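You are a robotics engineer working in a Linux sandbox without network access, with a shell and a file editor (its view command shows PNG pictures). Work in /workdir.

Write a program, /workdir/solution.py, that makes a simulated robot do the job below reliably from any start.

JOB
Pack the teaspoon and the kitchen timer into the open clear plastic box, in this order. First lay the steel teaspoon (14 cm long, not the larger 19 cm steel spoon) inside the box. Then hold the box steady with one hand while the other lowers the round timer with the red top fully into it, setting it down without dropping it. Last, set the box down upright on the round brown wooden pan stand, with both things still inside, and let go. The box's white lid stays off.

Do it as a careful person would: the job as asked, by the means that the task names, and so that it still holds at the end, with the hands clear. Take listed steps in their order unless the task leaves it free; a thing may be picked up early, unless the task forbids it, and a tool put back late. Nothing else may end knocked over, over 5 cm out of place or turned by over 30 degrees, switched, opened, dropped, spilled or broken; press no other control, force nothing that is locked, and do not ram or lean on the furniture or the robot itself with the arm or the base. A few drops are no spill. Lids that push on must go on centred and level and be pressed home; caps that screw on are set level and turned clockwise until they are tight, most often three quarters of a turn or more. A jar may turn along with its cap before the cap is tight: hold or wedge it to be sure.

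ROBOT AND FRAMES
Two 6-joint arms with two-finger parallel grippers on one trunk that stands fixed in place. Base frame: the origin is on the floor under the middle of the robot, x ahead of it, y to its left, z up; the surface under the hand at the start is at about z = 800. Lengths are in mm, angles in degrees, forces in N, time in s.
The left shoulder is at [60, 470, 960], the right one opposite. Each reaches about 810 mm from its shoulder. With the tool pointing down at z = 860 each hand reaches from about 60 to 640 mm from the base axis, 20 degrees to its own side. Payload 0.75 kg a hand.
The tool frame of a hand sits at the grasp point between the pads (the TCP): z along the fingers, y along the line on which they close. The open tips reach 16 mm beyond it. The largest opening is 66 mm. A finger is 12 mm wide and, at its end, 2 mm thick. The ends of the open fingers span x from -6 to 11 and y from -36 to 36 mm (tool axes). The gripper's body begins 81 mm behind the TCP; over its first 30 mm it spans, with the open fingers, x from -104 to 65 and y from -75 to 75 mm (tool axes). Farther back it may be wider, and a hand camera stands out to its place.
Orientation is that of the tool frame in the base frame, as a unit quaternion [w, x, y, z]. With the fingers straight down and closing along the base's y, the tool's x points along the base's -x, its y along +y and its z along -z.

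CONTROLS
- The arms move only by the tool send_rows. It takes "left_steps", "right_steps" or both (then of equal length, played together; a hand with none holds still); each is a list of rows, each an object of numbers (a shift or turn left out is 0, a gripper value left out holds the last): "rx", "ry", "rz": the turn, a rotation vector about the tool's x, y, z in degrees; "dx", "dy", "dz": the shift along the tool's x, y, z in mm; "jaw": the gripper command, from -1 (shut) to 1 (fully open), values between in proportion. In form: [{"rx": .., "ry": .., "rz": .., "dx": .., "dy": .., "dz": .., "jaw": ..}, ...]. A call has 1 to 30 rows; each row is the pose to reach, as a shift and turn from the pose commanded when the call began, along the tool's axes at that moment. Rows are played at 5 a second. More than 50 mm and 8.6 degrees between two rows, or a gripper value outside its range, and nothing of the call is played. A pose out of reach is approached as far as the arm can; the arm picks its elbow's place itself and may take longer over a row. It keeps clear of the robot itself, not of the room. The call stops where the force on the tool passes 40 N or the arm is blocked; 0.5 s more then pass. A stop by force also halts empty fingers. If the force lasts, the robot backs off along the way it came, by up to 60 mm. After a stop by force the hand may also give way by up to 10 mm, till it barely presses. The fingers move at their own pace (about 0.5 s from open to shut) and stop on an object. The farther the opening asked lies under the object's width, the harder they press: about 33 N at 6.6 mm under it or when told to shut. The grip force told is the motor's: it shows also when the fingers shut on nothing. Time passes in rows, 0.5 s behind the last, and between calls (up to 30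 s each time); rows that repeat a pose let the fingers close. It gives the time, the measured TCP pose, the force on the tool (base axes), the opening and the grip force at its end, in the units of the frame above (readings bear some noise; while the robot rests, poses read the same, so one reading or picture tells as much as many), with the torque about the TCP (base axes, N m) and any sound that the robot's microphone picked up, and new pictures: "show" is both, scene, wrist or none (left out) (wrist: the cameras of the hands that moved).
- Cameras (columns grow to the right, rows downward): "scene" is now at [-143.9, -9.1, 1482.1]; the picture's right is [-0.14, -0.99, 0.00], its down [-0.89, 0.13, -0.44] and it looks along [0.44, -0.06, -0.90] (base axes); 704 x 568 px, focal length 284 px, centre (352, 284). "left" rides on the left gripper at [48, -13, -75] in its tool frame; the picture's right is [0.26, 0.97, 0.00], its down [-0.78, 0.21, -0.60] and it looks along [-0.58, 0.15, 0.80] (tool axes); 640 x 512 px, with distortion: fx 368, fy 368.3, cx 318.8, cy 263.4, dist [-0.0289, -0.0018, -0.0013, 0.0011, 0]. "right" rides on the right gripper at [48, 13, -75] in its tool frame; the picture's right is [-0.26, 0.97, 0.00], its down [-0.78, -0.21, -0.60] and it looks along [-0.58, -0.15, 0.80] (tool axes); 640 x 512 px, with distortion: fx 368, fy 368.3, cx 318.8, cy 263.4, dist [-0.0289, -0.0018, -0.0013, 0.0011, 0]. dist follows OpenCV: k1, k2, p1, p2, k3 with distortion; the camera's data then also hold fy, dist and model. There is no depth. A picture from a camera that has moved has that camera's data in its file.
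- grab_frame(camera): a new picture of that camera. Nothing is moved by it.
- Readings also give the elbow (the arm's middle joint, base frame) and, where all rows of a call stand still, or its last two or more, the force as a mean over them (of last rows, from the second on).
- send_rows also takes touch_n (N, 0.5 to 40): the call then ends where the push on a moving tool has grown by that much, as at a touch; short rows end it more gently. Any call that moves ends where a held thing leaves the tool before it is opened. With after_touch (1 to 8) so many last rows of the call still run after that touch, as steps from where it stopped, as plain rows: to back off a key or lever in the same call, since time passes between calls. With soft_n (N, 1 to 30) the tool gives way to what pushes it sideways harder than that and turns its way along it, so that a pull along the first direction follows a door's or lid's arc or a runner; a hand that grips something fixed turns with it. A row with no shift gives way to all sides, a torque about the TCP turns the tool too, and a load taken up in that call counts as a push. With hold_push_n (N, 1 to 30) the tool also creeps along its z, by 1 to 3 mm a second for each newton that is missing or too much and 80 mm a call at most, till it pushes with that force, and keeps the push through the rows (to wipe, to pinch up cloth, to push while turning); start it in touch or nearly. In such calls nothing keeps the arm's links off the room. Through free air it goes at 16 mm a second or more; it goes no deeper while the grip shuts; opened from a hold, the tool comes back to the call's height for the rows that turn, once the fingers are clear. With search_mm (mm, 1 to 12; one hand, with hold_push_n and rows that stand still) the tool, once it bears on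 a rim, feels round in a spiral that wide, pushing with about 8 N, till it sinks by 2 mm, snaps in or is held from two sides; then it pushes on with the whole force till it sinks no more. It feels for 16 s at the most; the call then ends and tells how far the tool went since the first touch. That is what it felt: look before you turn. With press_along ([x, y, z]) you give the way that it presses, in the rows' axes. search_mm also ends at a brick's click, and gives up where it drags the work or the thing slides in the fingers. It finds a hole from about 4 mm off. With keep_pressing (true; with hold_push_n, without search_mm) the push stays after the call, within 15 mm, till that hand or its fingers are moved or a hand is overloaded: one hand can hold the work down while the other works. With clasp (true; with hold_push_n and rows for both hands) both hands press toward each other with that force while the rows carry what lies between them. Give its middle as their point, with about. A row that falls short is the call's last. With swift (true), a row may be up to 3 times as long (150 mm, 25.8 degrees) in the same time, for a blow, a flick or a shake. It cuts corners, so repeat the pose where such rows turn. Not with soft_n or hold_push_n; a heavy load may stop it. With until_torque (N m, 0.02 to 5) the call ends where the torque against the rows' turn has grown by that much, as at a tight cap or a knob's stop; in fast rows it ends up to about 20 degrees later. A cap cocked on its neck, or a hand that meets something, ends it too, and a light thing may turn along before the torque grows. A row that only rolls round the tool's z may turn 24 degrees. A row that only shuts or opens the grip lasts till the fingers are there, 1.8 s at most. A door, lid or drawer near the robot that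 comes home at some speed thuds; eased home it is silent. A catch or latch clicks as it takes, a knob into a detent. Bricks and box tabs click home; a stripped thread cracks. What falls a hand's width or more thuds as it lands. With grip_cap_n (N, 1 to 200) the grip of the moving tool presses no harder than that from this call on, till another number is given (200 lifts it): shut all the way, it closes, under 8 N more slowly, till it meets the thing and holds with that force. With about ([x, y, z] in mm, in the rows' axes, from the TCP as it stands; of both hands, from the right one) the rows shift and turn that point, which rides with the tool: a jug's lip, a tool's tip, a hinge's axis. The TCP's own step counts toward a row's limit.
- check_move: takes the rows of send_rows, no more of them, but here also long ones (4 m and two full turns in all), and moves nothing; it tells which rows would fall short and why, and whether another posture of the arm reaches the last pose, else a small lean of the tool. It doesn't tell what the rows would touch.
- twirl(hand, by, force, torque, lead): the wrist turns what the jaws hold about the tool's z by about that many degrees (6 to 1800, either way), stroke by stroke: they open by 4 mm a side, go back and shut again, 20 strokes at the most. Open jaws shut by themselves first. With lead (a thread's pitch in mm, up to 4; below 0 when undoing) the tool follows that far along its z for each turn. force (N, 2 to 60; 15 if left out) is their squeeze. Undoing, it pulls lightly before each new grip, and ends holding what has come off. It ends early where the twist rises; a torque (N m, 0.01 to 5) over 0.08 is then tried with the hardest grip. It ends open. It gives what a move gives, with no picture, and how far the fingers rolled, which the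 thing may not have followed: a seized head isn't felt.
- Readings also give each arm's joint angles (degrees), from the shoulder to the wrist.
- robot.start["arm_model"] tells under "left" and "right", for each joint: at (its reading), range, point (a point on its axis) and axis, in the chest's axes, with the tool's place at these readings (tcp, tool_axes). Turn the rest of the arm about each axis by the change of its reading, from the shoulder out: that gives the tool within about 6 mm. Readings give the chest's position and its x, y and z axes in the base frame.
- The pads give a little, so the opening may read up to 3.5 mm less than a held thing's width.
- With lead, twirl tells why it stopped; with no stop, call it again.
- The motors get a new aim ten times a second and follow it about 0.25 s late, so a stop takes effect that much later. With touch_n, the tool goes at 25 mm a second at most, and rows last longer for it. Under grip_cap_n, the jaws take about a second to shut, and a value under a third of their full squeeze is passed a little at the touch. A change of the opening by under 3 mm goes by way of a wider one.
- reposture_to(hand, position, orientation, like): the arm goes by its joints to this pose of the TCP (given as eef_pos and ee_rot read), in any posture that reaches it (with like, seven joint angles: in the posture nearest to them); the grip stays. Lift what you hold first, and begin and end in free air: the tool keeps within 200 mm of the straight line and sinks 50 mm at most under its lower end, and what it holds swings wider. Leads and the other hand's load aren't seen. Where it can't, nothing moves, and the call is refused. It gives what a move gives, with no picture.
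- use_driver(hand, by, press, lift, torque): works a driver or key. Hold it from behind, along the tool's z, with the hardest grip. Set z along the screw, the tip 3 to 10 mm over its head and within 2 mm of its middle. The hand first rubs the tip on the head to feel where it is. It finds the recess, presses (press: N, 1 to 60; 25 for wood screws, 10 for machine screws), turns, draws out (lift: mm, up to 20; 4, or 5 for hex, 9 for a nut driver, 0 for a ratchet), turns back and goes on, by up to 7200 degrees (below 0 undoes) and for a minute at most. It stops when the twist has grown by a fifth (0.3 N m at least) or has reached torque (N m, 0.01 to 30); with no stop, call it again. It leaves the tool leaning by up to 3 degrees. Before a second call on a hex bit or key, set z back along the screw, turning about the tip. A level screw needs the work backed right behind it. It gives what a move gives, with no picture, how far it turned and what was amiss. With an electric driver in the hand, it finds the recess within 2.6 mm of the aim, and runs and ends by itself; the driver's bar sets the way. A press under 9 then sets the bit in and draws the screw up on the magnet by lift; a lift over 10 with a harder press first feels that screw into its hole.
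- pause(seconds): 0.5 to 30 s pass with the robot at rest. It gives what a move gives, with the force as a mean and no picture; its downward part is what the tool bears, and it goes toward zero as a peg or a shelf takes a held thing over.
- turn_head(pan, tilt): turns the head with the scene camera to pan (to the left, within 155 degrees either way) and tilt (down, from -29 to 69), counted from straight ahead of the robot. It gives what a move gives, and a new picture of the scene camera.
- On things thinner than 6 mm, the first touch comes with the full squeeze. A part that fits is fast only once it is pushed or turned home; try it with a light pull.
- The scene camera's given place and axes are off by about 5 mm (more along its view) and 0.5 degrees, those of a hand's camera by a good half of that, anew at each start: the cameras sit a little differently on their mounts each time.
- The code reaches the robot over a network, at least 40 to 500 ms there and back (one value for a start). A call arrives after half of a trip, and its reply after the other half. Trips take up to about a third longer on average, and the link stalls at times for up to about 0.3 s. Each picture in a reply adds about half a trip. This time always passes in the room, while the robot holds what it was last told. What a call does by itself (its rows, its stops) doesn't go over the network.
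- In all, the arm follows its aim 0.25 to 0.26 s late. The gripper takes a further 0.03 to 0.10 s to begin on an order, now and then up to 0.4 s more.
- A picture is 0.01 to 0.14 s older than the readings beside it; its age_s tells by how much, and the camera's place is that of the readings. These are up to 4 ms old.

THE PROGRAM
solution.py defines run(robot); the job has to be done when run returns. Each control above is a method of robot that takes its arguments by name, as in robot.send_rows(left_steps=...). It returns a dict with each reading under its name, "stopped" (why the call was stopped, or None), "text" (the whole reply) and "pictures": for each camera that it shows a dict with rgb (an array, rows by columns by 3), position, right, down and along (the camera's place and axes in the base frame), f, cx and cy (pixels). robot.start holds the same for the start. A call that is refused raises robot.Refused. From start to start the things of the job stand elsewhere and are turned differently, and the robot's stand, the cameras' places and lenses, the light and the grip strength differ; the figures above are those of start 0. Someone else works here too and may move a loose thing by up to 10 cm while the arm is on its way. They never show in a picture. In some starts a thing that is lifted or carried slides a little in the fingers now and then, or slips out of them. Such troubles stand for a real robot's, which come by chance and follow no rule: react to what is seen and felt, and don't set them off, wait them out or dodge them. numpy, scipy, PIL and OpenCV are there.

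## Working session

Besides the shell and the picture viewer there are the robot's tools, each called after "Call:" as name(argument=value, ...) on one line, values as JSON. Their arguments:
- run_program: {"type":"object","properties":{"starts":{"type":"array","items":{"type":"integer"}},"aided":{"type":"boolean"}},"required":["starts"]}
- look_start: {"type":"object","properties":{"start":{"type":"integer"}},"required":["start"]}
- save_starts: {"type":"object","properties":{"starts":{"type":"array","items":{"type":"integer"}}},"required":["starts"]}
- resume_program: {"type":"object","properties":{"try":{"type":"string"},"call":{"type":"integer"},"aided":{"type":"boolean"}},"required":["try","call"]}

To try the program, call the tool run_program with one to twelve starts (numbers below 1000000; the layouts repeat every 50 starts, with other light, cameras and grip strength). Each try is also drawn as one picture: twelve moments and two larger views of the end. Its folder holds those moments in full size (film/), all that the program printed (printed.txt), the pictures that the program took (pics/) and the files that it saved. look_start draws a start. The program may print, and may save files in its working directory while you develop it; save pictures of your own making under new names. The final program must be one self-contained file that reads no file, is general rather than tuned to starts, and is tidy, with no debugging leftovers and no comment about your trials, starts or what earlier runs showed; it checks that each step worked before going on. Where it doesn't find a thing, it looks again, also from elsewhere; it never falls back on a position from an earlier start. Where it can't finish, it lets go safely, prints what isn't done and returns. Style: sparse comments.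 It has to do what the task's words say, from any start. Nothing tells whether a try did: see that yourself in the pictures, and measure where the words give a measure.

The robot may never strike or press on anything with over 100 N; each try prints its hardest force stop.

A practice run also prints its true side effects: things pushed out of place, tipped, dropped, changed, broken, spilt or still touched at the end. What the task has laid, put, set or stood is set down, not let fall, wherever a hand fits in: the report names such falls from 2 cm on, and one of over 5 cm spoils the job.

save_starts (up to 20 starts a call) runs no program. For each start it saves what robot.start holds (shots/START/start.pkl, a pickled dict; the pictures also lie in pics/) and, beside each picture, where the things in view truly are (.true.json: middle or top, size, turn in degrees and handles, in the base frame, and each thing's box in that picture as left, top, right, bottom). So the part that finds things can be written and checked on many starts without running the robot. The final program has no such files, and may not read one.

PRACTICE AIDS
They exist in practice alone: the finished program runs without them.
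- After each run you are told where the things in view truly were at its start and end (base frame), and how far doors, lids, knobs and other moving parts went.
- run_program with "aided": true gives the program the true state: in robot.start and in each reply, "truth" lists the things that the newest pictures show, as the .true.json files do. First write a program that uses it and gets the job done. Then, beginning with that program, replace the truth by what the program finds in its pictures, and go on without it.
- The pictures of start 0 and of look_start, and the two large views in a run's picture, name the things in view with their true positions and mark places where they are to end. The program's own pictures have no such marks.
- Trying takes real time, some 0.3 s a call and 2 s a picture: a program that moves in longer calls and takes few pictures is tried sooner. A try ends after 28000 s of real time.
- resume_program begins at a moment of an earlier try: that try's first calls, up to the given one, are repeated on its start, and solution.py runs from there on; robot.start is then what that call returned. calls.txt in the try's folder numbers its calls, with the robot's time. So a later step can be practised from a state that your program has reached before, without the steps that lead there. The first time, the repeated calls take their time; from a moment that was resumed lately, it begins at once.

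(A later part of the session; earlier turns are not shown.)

```bash
cd /workdir; cat src/c_job.py
```

```text
# ---------------------------------------------------------------- grips and places
# The box's own x points to the end where the spoon's bowl lies. For the timer that end is turned to the left.

def wall_grip(side, along, yaw, lean, depth):
    """The hand's pose in the box's frame as it pinches one of the sloping long walls."""
    return shift(along, 37.8 * side, BOX_HEIGHT - depth) @ turn(x=-10 * side) @ tips_at((0, 0), 0, yaw, lean)


def timer_grip(yaw):
    """On the timer's body, under the dial."""
    return tips_at((0, 0), 26, yaw, -22)


def spoon_grip(lean, skew=0.0):
    """On the raised neck, with the bowl in the camera's view."""
    return tips_at((1, 0), 3.5 + abs(lean) / 14, 180 + skew, lean)


def spoon_grips(arm, spoon, lean):
    """That grip, then askew or tipped toward the shoulder for where the reach calls for it."""
    across = np.cross((0, 0, 1), unit(apply(inv(spoon), arm.shoulder) * (1, 1, 0)))
    ways = sorted(grid((0, 8, 16), range(-12, 13, 4)), key=lambda way: way[0] + 1.5 * abs(way[1]))
    return [turn(*(tip * across)) @ spoon_grip(lean, skew) for tip, skew in ways]


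def gap_to_box(box, points):
    """The least distance, seen from above, from the box's rim to any of the points."""
    beyond = abs(apply(inv(box), points)[:, :2]) - (BOX_HALF - 25)
    return (norm(np.maximum(beyond, 0), axis=1) + np.minimum(beyond.max(1), 0)).min() - 25


def raised_to(goal, z):
    return shift(z=z - apply(goal, TIPS)[2]) @ goal


def unrolled(spoon):
    """The spoon's pose without its roll about the neck."""
    x, y, z = apply(spoon, (0, 0, 10))
    return standing(x, y, yaw_of(spoon), z) @ turn(y=-np.degrees(np.arcsin(spoon[2, 0]))) @ shift(z=-10)


def hold_on_spoon(arm):
    return inv(unrolled(arm.pose @ arm.held)) @ arm.pose


SPOON_RESTS = standing(0, 2, -10, BOX_FLOOR), standing(0, -2, 10, BOX_FLOOR)
TIMER_REST = standing(-24, 0, -76, 12)  # on the spoon's handle, with room for a finger behind it
STEADYING_GRIP = wall_grip(-1, 22, 0, 32, 19)  # leans away from the hand that brings the timer
CARRYING_GRIPS = [wall_grip(side, 0, yaw, lean, 25)
                  for lean in (0, -15, 15, -30, 30) for side in (1, -1) for yaw in (0, 180)]
WIDTHS = {SPOON: (3.9, 12), TIMER: (54, 64), BOX: (1.5, 8)}
CLOSINGS = {SPOON: (10, 6.5, 0), TIMER: (0,), BOX: (19, 15, 11, 7.5, 0)}  # stepwise, so that nothing is jolted
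RELEASES = {SPOON: (13,), TIMER: (60, OPEN), BOX: (8, 12, 24)}
LIFTS = {SPOON: 75, TIMER: 72, BOX: 25}
WORK_PLACES = {SPOON: (330, 160), BOX: (320, -10), TIMER: (340, -260)}
FINDERS = {BOX: find_box, TIMER: find_timer, SPOON: find_spoon, STAND: find_stand}
LOOKOUTS = ((300, 130), -10), ((400, 200), -75), ((290, 330), 0)  # places and yaws for the left hand


# ---------------------------------------------------------------- the job

class Job:
    def __init__(self, robot):
        self.robot = robot
        self.left, self.right = self.arms = Arm(robot, "left"), Arm(robot, "right")
        self.places = {}  # as the head's camera sees them
        self.packed = set()
        self.mistaken = {shape: [] for shape in FINDERS}  # places where a close look did not show it
        self.edge = None

    def get_ready(self):
        for arm in self.arms:
            for yaw in (-15, 15, -40):
                arm.move(tips_at((400, 240 * arm.outward), COUNTER + 270, yaw * arm.outward, -50), OPEN)
                if arm.find_own_fingers():
                    break
            self.park(arm)
        self.robot.turn_head(pan=0, tilt=55)

    def park(self, *arms):
        for arm in arms:
            goal = tips_at((310, 350 * arm.outward), TRAVEL_HEIGHT if arm.load else COUNTER + 190, 0)
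            if norm(twist_to(arm.pose, goal)) > 25:
                arm.travel(goal, None if arm.load else OPEN)

    def holder(self, shape):
        return next((arm for arm in self.arms if arm.load is shape), None)

    # looking

    def head_view(self):
        view = View(self.robot.grab_frame(camera="scene")["pictures"]["scene"])
        for arm in self.arms:
            arm.hide_from_head(view)
        return view

    def survey(self):
        """Find the things with the hands out of the way."""
        self.park(self.right, self.left)
        view = self.head_view()
        self.edge = self.edge or find_counter_edge(view)
        for shape in FINDERS:
            if shape is SPOON and (SPOON in self.packed or self.holder(SPOON)):
                continue
            if not (self.look_for(shape, view) or shape is SPOON and self.look_into_box() or self.look_around(shape)):
                self.mistaken[shape].clear()
                raise Setback(f"the {shape.name} is not to be seen")

    def look_for(self, shape, view):
        if shape is STAND and STAND in self.places:
            view.hide(apply(self.places[BOX], BOX_SOLID), 4)
            if stand_is_at(view, self.places[STAND]):
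                return True
        for pose in FINDERS[shape](view):
            if xy(pose)[0] > self.edge and all(norm(xy(pose) - place) > 30 for place in self.mistaken[shape]):
                self.note(shape, pose)
                return True
        return False

    def look_around(self, shape):
        """Search with the free hands' cameras, and with the head's while each hand is elsewhere."""
        for arm in self.arms:
            for (x, y), yaw in () if arm.load else LOOKOUTS:
                arm.travel(arm.within_reach(tips_at((x, y * arm.outward), COUNTER + 220, yaw * arm.outward, 8)))
                arm.look()
                view = arm.view(zoom=0.35)
                view.pose = inv(arm.from_head) @ view.pose
                if self.look_for(shape, self.head_view()) or self.look_for(shape, view):
                    self.park(arm)
                    return True
            self.park(arm)
        return False

    def look_into_box(self):
        """True if the spoon lies in the box."""
        arm = self.left if xy(self.places[BOX])[1] > 0 else self.right
        box = self.sight(arm, BOX, tips_at((0, 0), 0, -90 * arm.outward - 90), 130)
        rest = spoon_in(arm.view(), box)
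        self.park(arm)
        if rest is not None:
            self.packed.add(SPOON)
            self.places[BOX] = self.places[BOX] @ turn(z=180 * (rest[0, 0] < 0))
        return rest is not None

    def note(self, shape, pose):
        yaw = yaw_of(pose) if shape in (BOX, SPOON) else 0.0
        if shape is BOX:
            bowl_end = yaw_of(self.places[BOX]) if SPOON in self.packed else 85
            yaw = bowl_end + wrap(yaw - bowl_end, 180)
        self.places[shape] = standing(*xy(pose), yaw)

    def sight(self, arm, shape, grip, height, span=100):
        """Find a thing with a hand's camera, from near the place where the hand is to work on it."""
        guess = arm.from_head @ self.places[shape]
        arm.travel(arm.viewpoint(shape, guess, raised_to(guess @ grip, COUNTER + height), span))
        view = arm.look()
        if self.left.load is shape:
            self.left.hide_fingers(view, guess @ inv(self.left.held))
        self.mistaken[shape].append(xy(self.places[shape]))
        pose = arm.spot(view, shape, guess)
        self.mistaken[shape].clear()
        arm.from_head = shift(*(xy(pose) - xy(self.places[shape])))
        return pose

    # handling

    def close_on(self, arm, shape, pose, grip):
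        arm.set_opening(*CLOSINGS[shape])
        if arm.squeeze < 10 or not WIDTHS[shape][0] < arm.width < WIDTHS[shape][1]:
            raise Setback(f"the {shape.name} is not properly in the fingers")
        held = inv(arm.pose) @ pose
        arm.load, arm.held = shape, shift(y=-apply(held @ grip, TIPS)[1]) @ held

    def feel_load(self, arm):
        shape = arm.load
        if shape is not SPOON and arm.width < WIDTHS[shape][0]:  # a spoon that has rolled is too thin to feel
            arm.load = None
            raise Setback(f"the {shape.name} has slipped out")

    def examine_load(self, arm):
        """Measure in the newest picture how the spoon or the timer lies in the fingers. True if as it was taken."""
        self.feel_load(arm)
        view, guess = arm.view(with_load=True), arm.pose @ arm.held
        result = locate(view, arm.load, guess, 8, 0, doubt(guess, (4, 1.5, 4, 4, 5, 3), arm.pose @ shift(4, 0, 6)))
        if result.match > 0.75:
            arm.held = inv(arm.pose) @ result.pose
        return result.match > 0.6 and norm(twist_to(guess, result.pose)[:5]) < 10

    def release(self, arm):
        openings, arm.load = RELEASES.get(arm.load, (arm.width + 14,)), None
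        arm.set_opening(*openings)
        arm.move(raised_to(arm.pose, COUNTER + 95), pace=14)

    def set_down(self, arm, goal, pace, early=30):
        """Lower the load till it rests, and let go. Having slid, it may touch down so many mm early."""
        short = arm.lower(goal, pace)
        if -2 < short < 11 and arm.load is BOX:
            arm.lower(shift(z=-min(short + 3, 10)) @ goal, pace)
        self.feel_load(arm)
        if short > early:
            raise Setback(f"the {arm.load.name} does not go all the way down")
        self.release(arm)

    def carry(self, arm, place):
        """Move the load to a place on the counter."""
        goal = arm.from_head @ place @ inv(arm.held)
        above = shift(z=LIFTS[arm.load]) @ goal
        if arm.tips[2] < apply(above, TIPS)[2]:
            arm.move(raised_to(arm.pose, apply(above, TIPS)[2]), pace=9)
        arm.move(shift(z=-3) @ above, pace=20)
        self.places[arm.load] = place
        self.set_down(arm, goal, 7)

    def put_down(self, arm):
        """Set the load down on a free spot of the counter, handy for what comes next."""
        shape = arm.load
        others = np.vstack([apply(pose, other.solid[::4] * share)[:, :2]
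                            for other, pose in self.places.items() if other is not shape for share in (0.5, 1)])

        def cost(place):
            points = apply(place, shape.solid[::2])[:, :2]
            room = min(cdist(points, others).min(), 145 - abs(points[:, 0] - self.edge - 135).max())
            return norm(xy(place) - WORK_PLACES[shape]) + 30 * max(0, 40 - room)

        places = [standing(*spot, yaw_of(arm.pose @ arm.held) + turned) for turned in (0, 45, -45)
                  for spot in grid(self.edge + np.arange(60, 220, 20), range(-360, 361, 20))]
        grip = arm.choose(arm.from_head, [place @ inv(arm.held) for place in sorted(places, key=cost)])
        self.carry(arm, grip @ arm.held)

    def free_hands(self, keep=None):
        """Set down what the hands still hold and withdraw them, the one at the box last."""
        for arm in sorted(self.arms, key=lambda arm: arm.load is BOX):
            arm.read(self.robot.pause(seconds=0.5))
            if arm.load:
                with suppress(Setback):
                    self.feel_load(arm)
            if arm.load and (arm.pose @ arm.held)[2, 3] > COUNTER + 6:
                if arm.load is not keep:
                    self.put_down(arm)
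            elif arm.tips[2] < COUNTER + 75:
                self.release(arm)

    def obstacles(self):
        return {shape: apply(pose, shape.solid) for shape, pose in self.places.items()
                if shape is not BOX and shape not in self.packed and not self.holder(shape)}

    # the spoon

    def spoon_pickups(self):
        """The arms that can take the spoon, each with the lean of its hand."""
        spoon = self.places[SPOON]
        ways = [(arm, lean) for lean in (0, -14, 14) for arm in self.arms]
        stretches = [arm.stretch(arm.from_head @ spoon @ spoon_grip(lean)) for arm, lean in ways]
        return [way for way, stretch in zip(ways, stretches) if stretch <= max(REACH - 10, min(stretches))]

    def spoon_plan(self, box, margin):
        """A way to take the spoon clear of the box that also reaches into it, and the spoon's place there."""
        arm, fingers = self.holder(SPOON), block((-22, 0, 22), (-35, 0, 35), (-42,))
        if arm:
            ways = [(arm, None, hold_on_spoon(arm))]
        else:
            ways = [(arm, lean, spoon_grip(lean)) for arm, lean in self.spoon_pickups()
                    if gap_to_box(box, apply(self.places[SPOON] @ spoon_grip(lean), fingers)) > margin / 2 - 10]
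        return next(((arm, lean, rest) for rest in SPOON_RESTS for arm, lean, grip in ways
                     if arm.reaches(arm.from_head @ box @ rest @ grip, margin)), None)

    def take_spoon(self, arm, lean):
        guess = arm.from_head @ self.places[SPOON]
        spoon = unrolled(self.sight(arm, SPOON, arm.choose(guess, spoon_grips(arm, guess, lean)), 100))
        grip = arm.choose(spoon, spoon_grips(arm, spoon, lean))
        arm.move(shift(z=72) @ spoon @ grip, 32)
        arm.move(shift(z=20) @ spoon @ grip, pace=18)
        spoon = arm.spot(arm.look(), SPOON)
        goal = unrolled(spoon) @ grip
        goal = raised_to(goal, max(apply(goal, TIPS)[2], COUNTER))
        arm.set_opening(16)
        arm.trim(goal, 1.5)
        if arm.lower(goal) > 1.5:
            arm.lower(goal)
        arm.trim(goal, 1.5)
        self.close_on(arm, SPOON, spoon, grip)
        arm.move_by(z=22, pace=10)
        arm.look()
        self.examine_load(arm)

    def lay_spoon(self, arm, rest):
        box = self.sight(arm, BOX, rest @ hold_on_spoon(arm), 130)
        self.examine_load(arm)
        arm.move(shift(z=78) @ box @ rest @ hold_on_spoon(arm), pace=25)
        goal = arm.spot(arm.look(), BOX) @ rest @ hold_on_spoon(arm)
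        arm.move(shift(z=61) @ goal, pace=10)
        arm.trim(goal)
        arm.move(shift(z=22) @ goal, pace=10)
        arm.trim(goal)
        self.set_down(arm, goal, 7, early=14)
        arm.set_opening(OPEN)
        box = self.sight(arm, BOX, inv(box) @ arm.pose, 130)
        if spoon_in(arm.view(), box) is None:
            raise Setback("the teaspoon is not in the box")
        self.packed.add(SPOON)

    def pack_spoon(self):
        plan = self.spoon_plan(self.places[BOX], 15 if self.holder(SPOON) else 20)
        if plan is None:
            self.make_room()
            return
        arm, lean, rest = plan
        if not arm.load:
            self.take_spoon(arm, lean)
        self.lay_spoon(arm, rest)

    # the box

    def ready_for_timer(self, box, margin):
        timer = self.places[TIMER]
        return (abs(wrap(yaw_of(box) - 85)) < 28 - margin / 3
                and apply(inv(box), timer[:3, 3])[0] < -50 - margin
                and gap_to_box(box, apply(timer, TIMER_SOLID)) > margin - 10
                and self.left.reaches(self.left.from_head @ box @ STEADYING_GRIP, margin)
                and self.right.reaches(self.right.from_head @ box @ TIMER_REST @ timer_grip(0), margin))

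    def box_moves(self):
        """Ways to bring the box where both hands can work on it: an arm, its grip and the new place."""
        box, obstacles = self.places[BOX], self.obstacles()
        goals = [standing(*place, yaw) for place in grid(self.edge + np.arange(70, 220, 15), range(-105, 106, 15))
                 for yaw in (85, 72, 98)]

        def cost(goal):
            crowding = sum(max(0, 60 - gap_to_box(goal, points)) for points in obstacles.values())
            return (norm(xy(goal) - (320, -10)) + 0.5 * norm(xy(goal) - xy(box))
                    + 2 * abs(yaw_of(goal) - 85) + 2 * crowding)

        for goal in sorted(goals, key=cost):
            if any(gap_to_box(goal, points) < (32 if shape is SPOON else 15) for shape, points in obstacles.items()):
                continue
            way = [gap_to_box(nudged(box, twist), obstacles[TIMER]) for twist in np.linspace(0, twist_to(box, goal), 9)]
            if min(way) < min(15, way[0] - 1) or not self.ready_for_timer(goal, 38):
                continue
            if SPOON not in self.packed and not self.spoon_plan(goal, 36):
                continue
            for grip in CARRYING_GRIPS:
                if norm(apply(box @ grip, TIPS)[:2] - xy(self.places[TIMER])) < 65:
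                    continue
                for arm in self.arms[::-1]:
                    ends = [arm.posture(arm.from_head @ pose @ grip, 35) for pose in (box, goal)]
                    if not arm.load and all(end is not None for end in ends) and abs(ends[1][5] - ends[0][5]) < 175:
                        yield arm, grip, goal

    def take_box(self, arm, grip):
        box = self.sight(arm, BOX, grip, 125)
        arm.move(raised_to(box @ grip, box[2, 3] + BOX_HEIGHT + 22))
        box = arm.spot(arm.look(), BOX)
        arm.set_opening(26)
        arm.move(box @ grip, pace=12)
        if arm.tips[2] > apply(box @ grip, TIPS)[2] + 2:
            arm.move(box @ grip)
        arm.trim(box @ grip, 1.5)
        self.close_on(arm, BOX, box, grip)

    def make_room(self):
        """Bring the box to where both hands reach it, or first clear away what hinders that."""
        move = next(self.box_moves(), None)
        distance = {shape: norm(xy(pose) - WORK_PLACES[BOX]) for shape, pose in self.places.items()}
        if move:
            arm, grip, goal = move
            self.take_box(arm, grip)
            self.carry(arm, goal)
        elif self.holder(SPOON):
            self.put_down(self.holder(SPOON))
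        elif SPOON not in self.packed and distance[SPOON] < distance[TIMER]:
            self.take_spoon(*self.spoon_pickups()[0])
        else:
            self.take_timer()
            self.put_down(self.right)

    # the timer

    def take_timer(self):
        arm = self.right
        guess = arm.from_head @ self.places[TIMER]
        fingers = block((-20, 20), (-58, -33, 33, 58), (-25,))
        grips = [timer_grip(15 + turned) for turned in (0, 20, -20, 40, -40, 60, -60, 80)]
        grips.sort(key=lambda grip: -min(gap_to_box(self.places[BOX], apply(self.places[TIMER] @ grip, fingers)), 12))
        timer = self.sight(arm, TIMER, arm.choose(guess, grips), 115, 20)
        grip = arm.choose(timer, grips)
        for rise, pace in ((50, 25), (29, 8)):
            goal = standing(*xy(timer)) @ grip
            arm.move(shift(z=rise) @ goal, pace=pace)
            timer = arm.spot(arm.look(), TIMER)
            arm.trim(standing(*xy(timer)) @ grip, 0.8)
        timer = standing(*xy(timer))
        if arm.lower(timer @ grip) > 8:
            raise Setback("the fingers did not get round the timer")
        self.close_on(arm, TIMER, timer @ grip @ inv(timer_grip(0)), timer_grip(0))
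        arm.move_by(z=20, pace=10)

    def lower_timer(self):
        arm = self.right
        box = self.sight(arm, BOX, shift(-20, 55) @ TIMER_REST @ timer_grip(0), 125, 0)
        self.take_timer()
        goal = box @ TIMER_REST @ inv(arm.held)
        away = xy(arm.pose @ arm.held) - xy(box @ TIMER_REST)
        if norm(away) > 150:
            arm.move(shift(*(115 * unit(away)), 6) @ goal, pace=25)
        arm.move(raised_to(arm.pose, apply(goal, TIPS)[2] + 68), pace=16)
        arm.move(shift(z=64) @ goal, pace=20)
        arm.look()
        if not self.examine_load(arm):
            raise Setback("the timer has slid in the fingers")
        box = arm.spot(arm.view(), BOX)
        goal = box @ TIMER_REST @ inv(arm.held)
        arm.move(shift(z=53) @ goal, pace=8)
        arm.trim(goal, 1.5)
        arm.move(shift(z=20) @ goal, pace=10)
        arm.trim(goal)
        self.set_down(arm, goal, 5, early=18)
        self.packed.add(TIMER)
        arm.move(shift(*(-70 * box[:2, 0]), 20) @ arm.pose)
        self.park(arm)

    # the stand

    def examine_box(self, arm, view):
        """Measure with the head's camera where the lifted box is and how it hangs in the fingers."""
        self.feel_load(arm)
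        guess, pinch = inv(arm.from_head) @ arm.pose @ arm.held, apply(inv(arm.held), TIPS)
        result = locate(view, BOX, guess, 40, 8, doubt(guess, (30, 30, 1, 3, 3, 2), guess @ shift(*pinch)))
        self.places[BOX] = result.pose if likeness(view, BOX, result.pose) > 0.72 else guess
        arm.from_head = shift(*(arm.tips - apply(self.places[BOX], pinch))[:2])
        arm.held = inv(arm.pose) @ arm.from_head @ self.places[BOX]

    def deliver(self):
        """Carry the box, held in the left hand, onto the stand."""
        arm = self.left
        box, pinch = arm.pose @ arm.held, apply(inv(arm.held), TIPS)
        arm.held = arm.held @ shift(*pinch) @ turn(x=3 * np.sign(pinch[1])) @ shift(*-pinch)  # it droops once lifted
        self.places[BOX] = inv(arm.from_head) @ box
        self.look_for(STAND, self.head_view())
        arm.move(standing(*xy(box), yaw_of(box), COUNTER + 48) @ inv(arm.held), pace=8)
        rests = [standing(0, 0, yaw_of(box) + turned, STAND_HEIGHT) for turned in (0, 25, -25, 50, -50)]
        for _ in range(4):
            stand = arm.from_head @ self.places[STAND]
            goal = stand @ arm.choose(stand, [rest @ inv(arm.held) for rest in rests])
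            arm.move(shift(z=28) @ goal, pace=20)
            view = self.head_view()
            self.examine_box(arm, view)
            if not self.look_for(STAND, view):
                raise Setback("the pan stand is not where it was")
            if norm(xy(self.places[STAND]) - xy(self.places[BOX])) < 8 and tilt_of(self.places[BOX]) < 5:
                break
        self.set_down(arm, goal, 5)

    def check_result(self):
        self.park(self.left)
        view, left_at = self.head_view(), self.places[BOX]
        box = locate(view, BOX, standing(*xy(left_at), yaw_of(left_at), COUNTER + STAND_HEIGHT), 24, 8).pose
        timer = locate(view, TIMER, box @ shift(z=10), 44, 0, doubt(box, PROPPED))
        self.places[BOX] = box
        both_seen = likeness(view, BOX, box) > 0.55 and self.look_for(STAND, view)
        if not both_seen or norm(xy(box) - xy(self.places[STAND])) > 20:
            raise Setback("the box is not on the middle of the stand")
        if timer.match < 0.5:
            raise Setback("the timer is not in the box")

    def advance(self):
        """Take the next step. True once all is done."""
        self.free_hands(keep=SPOON)
        self.survey()
        box = self.places[BOX]
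        timer = apply(inv(box), self.places[TIMER][:3, 3])
        if SPOON not in self.packed:
            self.pack_spoon()
            return False
        if (abs(timer[:2]) < BOX_HALF - 15).all():
            if TIMER not in self.packed:
                print("Not as asked: the timer fell into the box instead of being set down.")
            self.packed.add(TIMER)
            grips = [shift(25 if timer[0] < 0 else -25) @ grip for grip in CARRYING_GRIPS[:12]]
            self.take_box(self.left, self.left.choose(self.left.from_head @ box, grips + [STEADYING_GRIP]))
        else:
            self.packed.discard(TIMER)
            if not self.ready_for_timer(box, 22):
                self.make_room()
                return False
            self.take_box(self.left, STEADYING_GRIP)
            self.lower_timer()
        self.deliver()
        self.check_result()
        return True


def run(robot):
    job, setbacks = Job(robot), Counter()
    with suppress(Setback):
        job.get_ready()
    for _ in range(20):
        try:
            if job.advance():
                print("The box stands on the pan stand with the teaspoon and the timer in it.")
                return
        except Setback as setback:
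            print(f"Setback: {setback}.")
            setbacks[str(setback)] += 1
            if setbacks[str(setback)] == 6:
                break
    with suppress(Setback):
        job.free_hands()
        job.park(job.right, job.left)
    left_out = [f"the {shape.name} is not in the box" for shape in (SPOON, TIMER) if shape not in job.packed]
    print("Not done:", ", ".join(left_out + ["the box is not properly on the pan stand."]))
```

```bash
cd /workdir; cat src/b_arm.py; cat dev/psim.py; cat dev/psim2.py
```

```text
# ---------------------------------------------------------------- the arms

HAND_ERROR = (7, 7, 5, 3, 3, 2.5)  # the spread of a hand's true pose about its reading
JOINT_DRIFT = (0.18, 0.15, 0.22, 0.4, 0.4, 0.5)  # how much the joints' errors change over 100 degrees of travel
CAMERA_PLAY = (0.5, 0.5, 0.8, 0.25, 0.25, 0.25)
REACH = 596.0  # from the shoulder to the wrist, with the elbow still a little bent
OPEN = 66.0
TRAVEL_HEIGHT = COUNTER + 90


class Setback(Exception):
    """A step did not work."""


def tips_at(place, z, yaw, lean=0.0):
    """The hand's pose with its fingertips at a place. At yaw 0 the fingers close along y and the camera
    is on the robot's side; a positive lean tips the hand away from the camera's side."""
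    return standing(*place, yaw, z) @ turn(y=180 + lean) @ shift(*-TIPS)


class Arm:
    """One arm. Its pose is the reading, corrected by what the hand's camera has seen."""

    def __init__(self, robot, side):
        self.robot, self.side = robot, side
        start = robot.start
        model = start["arm_model"][side]
        chest = shift(*start["chest position"])
        chest[:3, :3] = np.transpose(start["chest axes"])
        self.used = norm(model["axis"], axis=1) > 0.5
        self.home = np.array(model["at"])[self.used]
        self.limits = np.array(model["range"])[self.used]
        self.pivots = apply(chest, model["point"])[self.used]
        self.axes = unit(np.array(model["axis"]) @ chest[:3, :3].T)[self.used]
        tool = shift(*model["tcp"])
        tool[:3, :3] = Rotation.from_matrix(np.transpose(model["tool_axes"])).as_matrix()
        self.home_pose = chest @ tool
        self.shoulder = self.pivots[1]
        self.wrist = apply(inv(self.home_pose), self.pivots[4])
        self.outward = np.sign(self.shoulder[1])
        self.offset = np.zeros(6)
        self.found = {shape: np.eye(4) for shape in (BOX, SPOON, TIMER)}
        self.read(start)
        errors = np.linalg.pinv(self.forward(self.angles)[1]) * HAND_ERROR
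        self.first_cov = errors @ errors.T
        self.cov = block_diag(self.first_cov, np.diag(np.square(PROPPED * 3)))  # of the offsets and the poses found
        self.aim = self.angles + self.lag(self.angles)[0]
        self.seen_from = self.angles
        self.picture = start["pictures"][side]
        self.mount = self.given_mount = inv(self.pose) @ View(self.picture).pose
        self.from_head = np.eye(4)  # from places as the head's camera sees them to places as this hand finds them
        self.load, self.held = None, None  # the shape in the fingers and its pose in the hand

    def read(self, reply):
        self.angles = np.array(reply[f"{self.side}_joint angles"])[self.used]
        self.width, self.squeeze = reply[f"{self.side}_width"], reply[f"{self.side}_grip_force"]
        self.elbow = np.array(reply[f"{self.side}_elbow"])

    @property
    def pose(self):
        return self.forward(self.angles + self.offset)[0]

    @property
    def tips(self):
        return apply(self.pose, TIPS)

    def forward(self, angles, point=(0, 0, 0)):
        """The tool's pose, and the Jacobian at a point of the tool."""
        turns = Rotation.from_rotvec(self.axes * (angles - self.home)[:, None], degrees=True).as_matrix()
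        chain, axes, pivots = np.eye(4), [], []
        for axis, pivot, matrix in zip(self.axes, self.pivots, turns):
            axes.append(chain[:3, :3] @ axis)
            pivots.append(apply(chain, pivot))
            joint = shift(*(pivot - matrix @ pivot))
            joint[:3, :3] = matrix
            chain = chain @ joint
        pose = chain @ self.home_pose
        return pose, np.c_[np.radians(np.cross(axes, apply(pose, point) - pivots)), axes].T

    def inverse(self, goal, angles):
        for _ in range(30):
            pose, jacobian = self.forward(angles)
            error = twist_to(pose, goal)
            if abs(error).max() < 0.02:
                return angles, True
            step = np.linalg.solve(jacobian.T @ jacobian + 1e-3 * np.eye(6), jacobian.T @ error)
            angles = angles + step / max(1, abs(step).max() / 20)
        return angles, False

    def stretch(self, goal):
        return norm(apply(goal, self.wrist) - self.shoulder)

    def within_reach(self, goal):
        """The pose, drawn toward the shoulder as far as need be."""
        wrist = apply(goal, self.wrist) - self.shoulder
        excess = norm(wrist[:2]) - np.sqrt((REACH - 4) ** 2 - wrist[2] ** 2)
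        return shift(*(-max(excess, 0) * unit(wrist[:2]))) @ goal

    def posture(self, goal, margin=0.0):
        """Joint angles for a pose, elbow up and wrist unflipped; None if there are none."""
        if not 190 < self.stretch(goal) < REACH - margin:
            return None
        bearings = [apply(pose, self.wrist) - self.shoulder for pose in (self.home_pose, goal)]
        swing = np.degrees(np.angle(complex(*bearings[1][:2]) / complex(*bearings[0][:2])))
        seed = np.array([self.home[0] + swing * self.axes[0, 2], 25, 85, 0, 70, 0])
        pose, jacobian = self.forward(seed)
        seed[5] = yaw_of(inv(pose) @ goal) * (jacobian[3:, 5] @ pose[:3, 2])
        angles, reached = self.inverse(goal, seed)
        readings = wrap(angles - self.offset)
        room = min((readings - self.limits[:, 0]).min(), (self.limits[:, 1] - readings).min())
        return readings + self.offset if reached and room > 2 + margin / 4 and angles[4] > 12 else None

    def reaches(self, goal, margin=0.0):
        return all(self.posture(shift(z=rise) @ goal, margin) is not None for rise in (0, 70))

    def choose(self, pose, grips):
        """The first grip on a thing that the arm reaches with room to spare, or else at all."""
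        for margin in (20, 6):
            for grip in grips:
                if self.reaches(pose @ grip, margin):
                    return grip
        raise Setback(f"the {self.side} hand cannot reach there")

    def move(self, goal, opening=None, pace=35.0, pressing=False):
        """Go straight to a pose, by at most pace mm a row."""
        begin, end = self.angles + self.offset, self.posture(goal)
        if end is None:
            raise Setback(f"the {self.side} hand cannot reach there")
        start, way = self.tips, apply(goal, TIPS) - self.tips
        count = int(np.ceil(1.25 * max(norm(way) / pace, abs(end - begin).max() / 7, 0.1)))
        path = []
        for share in np.arange(1, count + 1) / count:
            share -= np.sin(2 * np.pi * share) / (8 * np.pi)
            between = begin + share * (end - begin)
            pose = self.forward(between)[0]
            angles, reached = self.inverse(shift(*(start + share * way - apply(pose, TIPS))) @ pose, between)
            path.append((angles if reached and angles[2] > 15 else between) - self.offset)
        self.play(path + path[-1:], opening, pressing)

    def move_by(self, x=0.0, y=0.0, z=0.0, **options):
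        self.move(shift(x, y, z) @ self.pose, **options)

    def travel(self, goal, opening=None, pace=40.0):
        """Rise clear of the things on the counter, then go to a pose."""
        if self.tips[2] < TRAVEL_HEIGHT - 12:
            self.move(self.within_reach(shift(z=TRAVEL_HEIGHT - self.tips[2]) @ self.pose), pace=20)
        self.move(goal, opening, pace)

    def trim(self, goal, tolerance=1.0):
        """Take out what is left of a sideways error with the waist and the wrist, which stick least."""
        for _ in range(3):
            error = np.r_[(apply(goal, TIPS) - self.tips)[:2], rotvec(goal @ inv(self.pose))[2]]
            if norm(error[:2]) < tolerance or norm(error[:2]) > 12:
                return
            jacobian = self.forward(self.angles + self.offset, TIPS)[1][[0, 1, 5]] * (1, 0, 0, 0, 1, 1)
            step = np.linalg.solve(jacobian.T @ jacobian + 0.3 * np.eye(6), jacobian.T @ error)
            self.play([self.angles + 0.8 * step] * 2)

    def lower(self, goal, pace=7.0):
        """Ease down to a pose where the hand or its load may touch; gives how much too high it stays."""
        self.move(goal, pace=pace, pressing=True)
        return self.tips[2] - apply(goal, TIPS)[2]

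    def set_opening(self, *openings):
        for opening in openings[:-1]:
            with suppress(Setback):  # a thing that the fingers only brush may be reported as lost
                self.send([self.aim], opening)
        self.send([self.aim] * 3, openings[-1])

    def lag(self, angles):
        """How far each joint hangs under its aim, and how far friction keeps it behind."""
        load = (self.stretch(self.forward(angles)[0]) - 360) / 200
        return (np.array([0, -0.15 - 0.75 * load, 0.2, 0, -0.7, 0]),
                np.array([0.13, max(0.75 + 0.4 * load, 0.5), 0.45, 0.1, 0.15, 0.2]))

    def play(self, path, opening=None, pressing=False):
        """Follow a path of joint readings, leading each joint by its lag."""
        before = anchor = self.angles
        sag, friction = self.lag(before)
        lead = (self.aim - before - sag) / friction
        aims = []
        for angles in path:
            moving = abs(angles - anchor) > 0.07
            lead = np.where(moving, np.sign(angles - anchor), lead.clip(-1, 1))
            anchor = np.where(moving, angles, anchor)
            sag, friction = self.lag(angles)
            aims.append(angles + sag + lead * friction)
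        self.send(aims, opening)
        if not pressing:
            gone = self.angles - (path[-5] if len(path) > 4 else before)
            lead = np.where(gone * lead > 0.25, lead, ((self.aim - self.angles - sag) / friction).clip(-1, 1))
            self.aim = self.angles + sag + lead * friction

    def send(self, aims, opening):
        poses = [self.forward(self.aim)[0]]
        for aim in aims:
            step = twist_to(poses[-1], self.forward(aim)[0])
            parts = 1 + int(max(norm(step[:3]) / 47, norm(step[3:]) / 8))
            poses += [self.forward(angles)[0] for angles in np.linspace(self.aim, aim, parts + 1)[1:]]
            self.aim = aim
        jaw = {} if opening is None else {"jaw": float(np.clip(2 * opening / OPEN - 1, -1, 1))}
        for first in range(0, len(poses) - 1, 21):
            steps = [twist_to(np.eye(4), inv(poses[first]) @ pose) for pose in poses[first + 1:first + 22]]
            rows = [dict(zip(("dx", "dy", "dz", "rx", "ry", "rz"), step.tolist()), **jaw) for step in steps]
            try:
                reply = self.robot.send_rows(**{f"{self.side}_steps": rows})
            except self.robot.Refused as refusal:
                reply = dict(self.robot.pause(seconds=0.5), stopped=f"refused ({refusal})")
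            self.read(reply)
            if reply["stopped"] or "out of reach" in reply["text"]:
                self.aim = self.angles + self.lag(self.angles)[0]
                if "left the tool" in reply["text"] and self.width < 1:
                    self.load = None
                raise Setback(f"the {self.side} hand stopped: {reply['stopped'] or 'out of reach'}")

    def look(self):
        self.picture = self.robot.grab_frame(camera=self.side)["pictures"][self.side]
        self.cov[:6, :6] += norm(self.angles - self.seen_from) / 100 * np.diag(np.square(JOINT_DRIFT))
        self.seen_from = self.angles
        return self.view()

    def view(self, with_load=False, zoom=1.0):
        """The newest picture of the hand's camera, with the fingers and their load masked."""
        view = View(self.picture, zoom)
        view.pose = self.pose @ self.mount
        self.hide_fingers(view, self.pose)
        if self.load and not with_load:
            view.hide(apply(self.pose @ self.held, self.load.solid))
        return view

    def hide_fingers(self, view, pose, margin=7):
        for part in FINGER_PARTS:
            for side in (1, -1):
                view.hide(apply(pose, (part + (0, self.width / 2, 0)) * (1, side, 1)), margin)

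    def hide_from_head(self, view):
        pose = inv(self.from_head) @ self.pose
        self.hide_fingers(view, pose, 4)
        for part in HAND_PARTS:
            view.hide(apply(pose, part), 5)
        joint = block(*[(-28, 28)] * 3)
        view.hide(np.vstack([joint + apply(pose, self.wrist), joint + self.elbow]), 5)

    def find_own_fingers(self):
        """Learn where the camera sits from the outline of the open fingers. True if they were clear to see."""
        view = self.look()
        image = view.layer("light", 1.0)
        points, tangents = [], []
        for side in (1, -1):
            for (start, end), count in zip(FINGER_EDGES, (14, 4, 14)):
                points.append((np.linspace(start, end, count + 2)[1:-1] + (0, self.width / 2, 0)) * (1, side, 1))
                tangents.append(np.tile(unit(start - end) * (side, 1, side), (count, 1)))
        points, tangents = np.vstack(points), np.vstack(tangents)
        normals = view.trace(points, tangents, self.given_mount)[1]
        shifts = np.mgrid[-10:11, -9:10, -15:16:1.5].reshape(3, -1).T
        pixels = view.project(points - shifts[:, None], self.given_mount)
        merit = contrast(nearest(image, pixels - 4 * normals), nearest(image, pixels + 4 * normals))
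        mount = shift(*shifts[np.tanh(merit / 0.5).sum(1).argmax()]) @ self.given_mount
        for window in (8, 5, 3, 2, 2):
            pixels, normals = view.trace(points, tangents, mount)
            error, found = find_edges(image, pixels, normals, window)
            slope = np.stack([((view.project(points - 0.1 * axis, mount) - pixels) * normals).sum(1) * 10
                              for axis in np.eye(3)], 1)
            weight = found / np.hypot(1, 2 * error / window)
            mount = shift(*np.linalg.lstsq(slope * weight[:, None], error * weight, rcond=None)[0]) @ mount
        clear = (found & (abs(error) < 1.5)).mean() > 0.7
        if clear:
            self.mount = mount
        return clear

    def viewpoint(self, shape, pose, near, span=100):
        """The hand's pose, level with near, from which most of a thing shows."""
        view = self.view()
        room = cv2.distanceTransform(view.clear, cv2.DIST_L2, 3)

        def merit(goal):
            view.pose = goal @ self.mount
            points, tangents = outline_at(shape, pose, view.pose, 48)
            shown = (nearest(room, view.project(points)) / (20 * view.scale(pose))).clip(0, 1)
            return firmness(tangents, shown) - norm(xy(goal) - xy(near)) / 800

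        steps = np.arange(-span, span + 1, 20)
        goals = [self.within_reach(shift(*step) @ near) for step in grid(steps, steps)]
        for goal in sorted(goals, key=merit, reverse=True):
            if self.posture(goal) is not None:
                return goal
        raise Setback(f"the {self.side} hand cannot get a view of the {shape.name}")

    def spot(self, view, shape, guess=None):
        """The pose of a thing near the guess or, without one, where it was last found.
        Its known size and height also show how far the hand is off its readings."""
        first = 6 + 6 * list(self.found).index(shape)
        slot, trials = slice(first, first + 6), []
        link = np.zeros((12, len(self.cov)))
        link[:6, slot] = np.eye(6)
        link[6:, :6] = self.forward(self.angles + self.offset, self.mount[:3, 3])[1]
        for lie, spread, handicap in LIES[shape][:1] if guess is None else LIES[shape]:
            if any(trial[0] > 0.95 - handicap for trial in trials):
                break
            cov = self.cov.copy()
            if guess is None:
                cov[slot, slot] += np.diag([0.5, 0.5, 0, 0, 0, 0.2])
            else:
                cov[slot] = cov[:, slot] = 0
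                cov[slot, slot] = doubt(guess @ lie, spread, guess)[:6, :6]
            prior = link @ cov @ link.T + np.diag(np.square((0,) * 6 + CAMERA_PLAY))
            if guess is None:
                result = best_of(fit(view, shape, self.found[shape], prior, reach) for reach in (6, 13))
            else:
                result = locate(view, shape, guess @ lie, 40, 0 if shape is TIMER else 12, prior)
            gain = cov @ link.T @ inv(prior)
            changes = (gain @ result.twists).reshape(-1, 6)
            fixed = guess is None or result.firm > max(0.4 * result.seen, 0.1)
            merit = result.match - result.strain
            if fixed and merit > 0.52:
                trials.append((merit - handicap, result, changes, cov + gain @ (result.cov - prior) @ gain.T))
        if not trials:
            if not self.load:
                self.cov[:6, :6] += 0.5 * self.first_cov  # the fault may as well lie with the offsets
            raise Setback(f"the {shape.name} is not where it was")
        _, result, changes, self.cov = max(trials, key=lambda trial: trial[0])
        self.offset = self.offset + changes[0]
        self.found = {other: nudged(pose, change) for (other, pose), change in zip(self.found.items(), changes[1:])}
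        self.found[shape] = result.pose
        pose = self.pose @ self.mount @ inv(nudged(view.pose, result.twists[6:])) @ result.pose
        view.pose = self.pose @ self.mount
        return pose
"""kinematics-only planner test: python3 dev/psim.py first count"""
import sys,time; sys.path.insert(0,'/workdir/dev')
for f in ('a_see','b_arm','c_job'): exec(open('/workdir/src/%s.py'%f).read())
import geo
from multiprocessing import Pool
cv2.setNumThreads(1)
class Rb: pass
NM=((BOX,'food box'),(SPOON,'teaspoon'),(TIMER,'kitchen timer'),(STAND,'wooden pan stand'))
def pts(sh,p): return np.vstack([apply(p,sh.solid[::2]*s)[:,:2] for s in (.3,.65,1)])
def okplace(T,sh,edge):
    P=pts(sh,T[sh])
    return P[:,0].min()>edge-15 and xy(T[sh])[0]>edge+30 and P[:,0].max()<edge+295 and all(cdist(P,pts(o,p)).min()>14 for o,p in T.items() if o is not sh)
def world(seed):
    rng=np.random.default_rng(seed); n=seed%50; t=geo.truth(n)
    edge=268 if n in (3,8,10,18,23,27,31,32,34,35,37,43,49) else 220
    T={sh:standing(*t[nm]['centre'][:2],t[nm]['yaw']) for sh,nm in NM}
    kind=(seed//50)%3
    if kind==1:
        sh=[BOX,SPOON,TIMER][rng.integers(3)]; p0=T[sh]
        for _ in range(200):
            a=rng.uniform(0,7); T[sh]=standing(*(xy(p0)+rng.uniform(40,100)*np.array([np.cos(a),np.sin(a)])),yaw_of(p0)+rng.uniform(-30,30))
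            if okplace(T,sh,edge): break
        else: T[sh]=p0
    if kind==2:
        T0=dict(T)
        for _ in range(2000):
            T={sh:standing(*(xy(p)+rng.uniform(-45,45,2)*(1,.7)),rng.uniform(0,360)) for sh,p in T0.items()}
            if all(okplace(T,sh,edge) for sh in T): break
        else: T=T0
    return n,T,edge,rng
class Sim(Job):
    def setup(s,T,edge,rng):
        s.T,s.rng,s.o=T,rng,[]; s.head=rng.normal(0,(9,5)); s.edge=edge+s.head[0]+rng.normal(3,4); s.err={a:rng.normal(0,6,2) for a in s.arms}; s.e0=edge
    def free_hands(s,keep=None):
        for a in s.arms:
            if a.load and a.load is not keep: s.put_down(a)
    def survey(s):
        for a in s.arms: a.angles=a.posture(tips_at((310, 350 * a.outward), TRAVEL_HEIGHT, 0))
        for sh in FINDERS:
            if sh is SPOON and (SPOON in s.packed or s.holder(SPOON)): continue
            s.note(sh,nudged(s.T[sh],np.r_[s.head+s.rng.normal(0,1,2),0,0,0,s.rng.normal(0,1)]))
    def see(s,a,sh): a.from_head=shift(*(s.err[a]-s.head)); return a.from_head@s.places[sh]
    def need(s,a,g,rises=(0,)):
        if any(a.posture(shift(z=r)@g) is None for r in rises): raise Setback('reach')
    def take_box(s,a,grip):
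        s.o.append('B'+a.side[0]); s.need(a,s.see(a,BOX)@grip,(0,45)); a.load,a.held=BOX,inv(grip)
    def take_spoon(s,a,lean):
        s.o.append('S'+a.side[0]); g=a.from_head@s.places[SPOON]; a.choose(g,spoon_grips(a,g,lean)); p=s.see(a,SPOON); grip=a.choose(p,spoon_grips(a,p,lean)); a.load,a.held=SPOON,inv(grip); a.angles=a.posture(p@grip)
    def lay_spoon(s,a,rest):
        s.need(a,s.see(a,BOX)@rest@inv(a.held),(0,78)); a.load=None; s.packed.add(SPOON); s.o.append('lay')
    def take_timer(s):
        s.o.append('T'); a=s.right; grips=[timer_grip(15+t) for t in (0,20,-20,40,-40,60,-60,80)]; a.choose(a.from_head@s.places[TIMER],grips); a.choose(s.see(a,TIMER),grips); a.load,a.held=TIMER,inv(timer_grip(0))
    def put_down(s,a):
        q=a.posture(a.from_head@s.places[a.load]@inv(a.held))
        if q is not None: a.angles=q
        Job.put_down(s,a)
    def carry(s,a,place):
        s.need(a,a.from_head@place@inv(a.held),(0,LIFTS[a.load])); s.places[a.load]=place
        s.T[a.load]=nudged(place,np.r_[-s.head+s.rng.normal(0,4,2),0,0,0,s.rng.normal(0,2)]); a.load=None; s.o.append('>(%d,%d,%d)'%(*xy(place),yaw_of(place)))
    def lower_timer(s):
        b=s.see(s.right,BOX); s.take_timer(); s.need(s.right,b@TIMER_REST@timer_grip(0),(0,64)); s.right.load=None
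    def deliver(s):
        a=s.left; st=a.from_head@s.places[STAND]; a.choose(st,[standing(0,0,yaw_of(s.places[BOX])+t,STAND_HEIGHT)@inv(a.held) for t in (0,25,-25,50,-50)])
    def check_result(s): pass
def one(seed):
    n,T,edge,rng=world(seed); r=Rb(); r.start=geo.start(n); j=Sim(r); d=' '.join('%s(%d,%d,%d)'%(k.name[:3],*xy(p),yaw_of(p)) for k,p in T.items()); j.setup(T,edge,rng); t0=time.time(); ok=False
    for k in range(9):
        try:
            if j.advance(): ok=True; break
        except Setback as e:
            j.o.append('!'+str(e)[-11:])
            if j.left.load is BOX: j.left.load=None
    return seed,ok,k+1,time.time()-t0,'e%d %s | %s'%(edge,d,' '.join(j.o))
if __name__=='__main__':
    a=list(map(int,sys.argv[1:])); seeds=range(a[0],a[0]+a[1]) if len(a)==2 else a
    with Pool(2) as P: R=P.map(one,seeds,1)
    for r in R:
        if not r[1] or r[2]>5 or len(a)!=2: print(r[0],r[1],r[2],'%.0fs'%r[3],r[4][:230])
    print('ok',sum(r[1] for r in R),'of',len(R),'by kind',[sum(not r[1] for r in R if r[0]//50%3==k) for k in range(3)],'steps',np.bincount([r[2] for r in R]),'time max %.0f'%max(r[3] for r in R))
"""python3 dev/psim2.py reps layout..."""
import sys; sys.path.insert(0,'/workdir/dev')
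from psim import *
reps=int(sys.argv[1]); L=list(map(int,sys.argv[2:]))
with Pool(2) as P: R=P.map(one,[50*k+n for n in L for k in range(reps)],1)
for n in L:
    r=[x for x in R if x[0]%50==n]; print(n,'fail by kind',[sum(not x[1] for x in r if x[0]//50%3==k) for k in range(3)],'steps',np.bincount([x[2] for x in r]),end=' | ')
print()
for x in [x for x in R if not x[1]][:5]: print(x[0],x[4][:200])
```

```bash
cd /workdir; export OMP_NUM_THREADS=1; nproc; time python3 dev/psim2.py 90 42 2>&1 | tail -40; ls; ls runs 2>/dev/null | tail
```

```text
1
42 fail by kind [1, 0, 5] steps [ 0  0  0 47  4 30  3  0  0  6] | 
442 e220 box(340,-69,35) tea(453,124,133) tim(408,-210,131) pan(308,87,-12) | Sl >(370,200,134) T >(330,-260,0) Sl >(370,200,133) Sl >(370,200,133) Sl >(370,200,135)
1392 e220 box(347,-88,146) tea(473,112,-92) tim(375,-241,-175) pan(339,113,-62) | Br >(308,-60,85) Sl !reach !reach !reach !reach !reach !reach !reach lay
2392 e220 box(343,-66,171) tea(441,140,-73) tim(348,-257,91) pan(298,94,-30) | Sl >(361,180,-28) Sl >(361,200,-29) Sl >(361,180,-29) Sl >(361,200,-28) Sl
2992 e220 box(382,-81,-29) tea(496,130,-85) tim(414,-232,-108) pan(311,82,-63) | Sl >(317,240,-130) T >(337,-260,0) Sl >(317,200,-174) Sl >(357,180,142) Sl >(337,200,144)
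3142 e220 box(344,-76,114) tea(486,102,-92) tim(336,-235,67) pan(321,92,49) | Sl >(323,260,-136) T >(343,-260,0) T >(343,-260,0) T >(343,-260,0) T >(343,-260,0) T >(343,-260,0) T >(343,-260,0) T >(343,-260
dev
pics
runs
shots
solution.py
src
start0
031_start40
031_start41
031_start42
031_start43
031_start44
031_start45
031_start46
031_start47
031_start48
031_start49
real	0m21.841s
user	0m42.239s
sys	0m0.311s
```

```bash
cd /workdir; cat runs/031_start42/printed.txt; ls runs/031_start42
```

```text
Setback: the left hand cannot reach there.
The box stands on the pan stand with the teaspoon and the timer in it.
calls.txt
film
film.png
pics
printed.txt
solution.py
```

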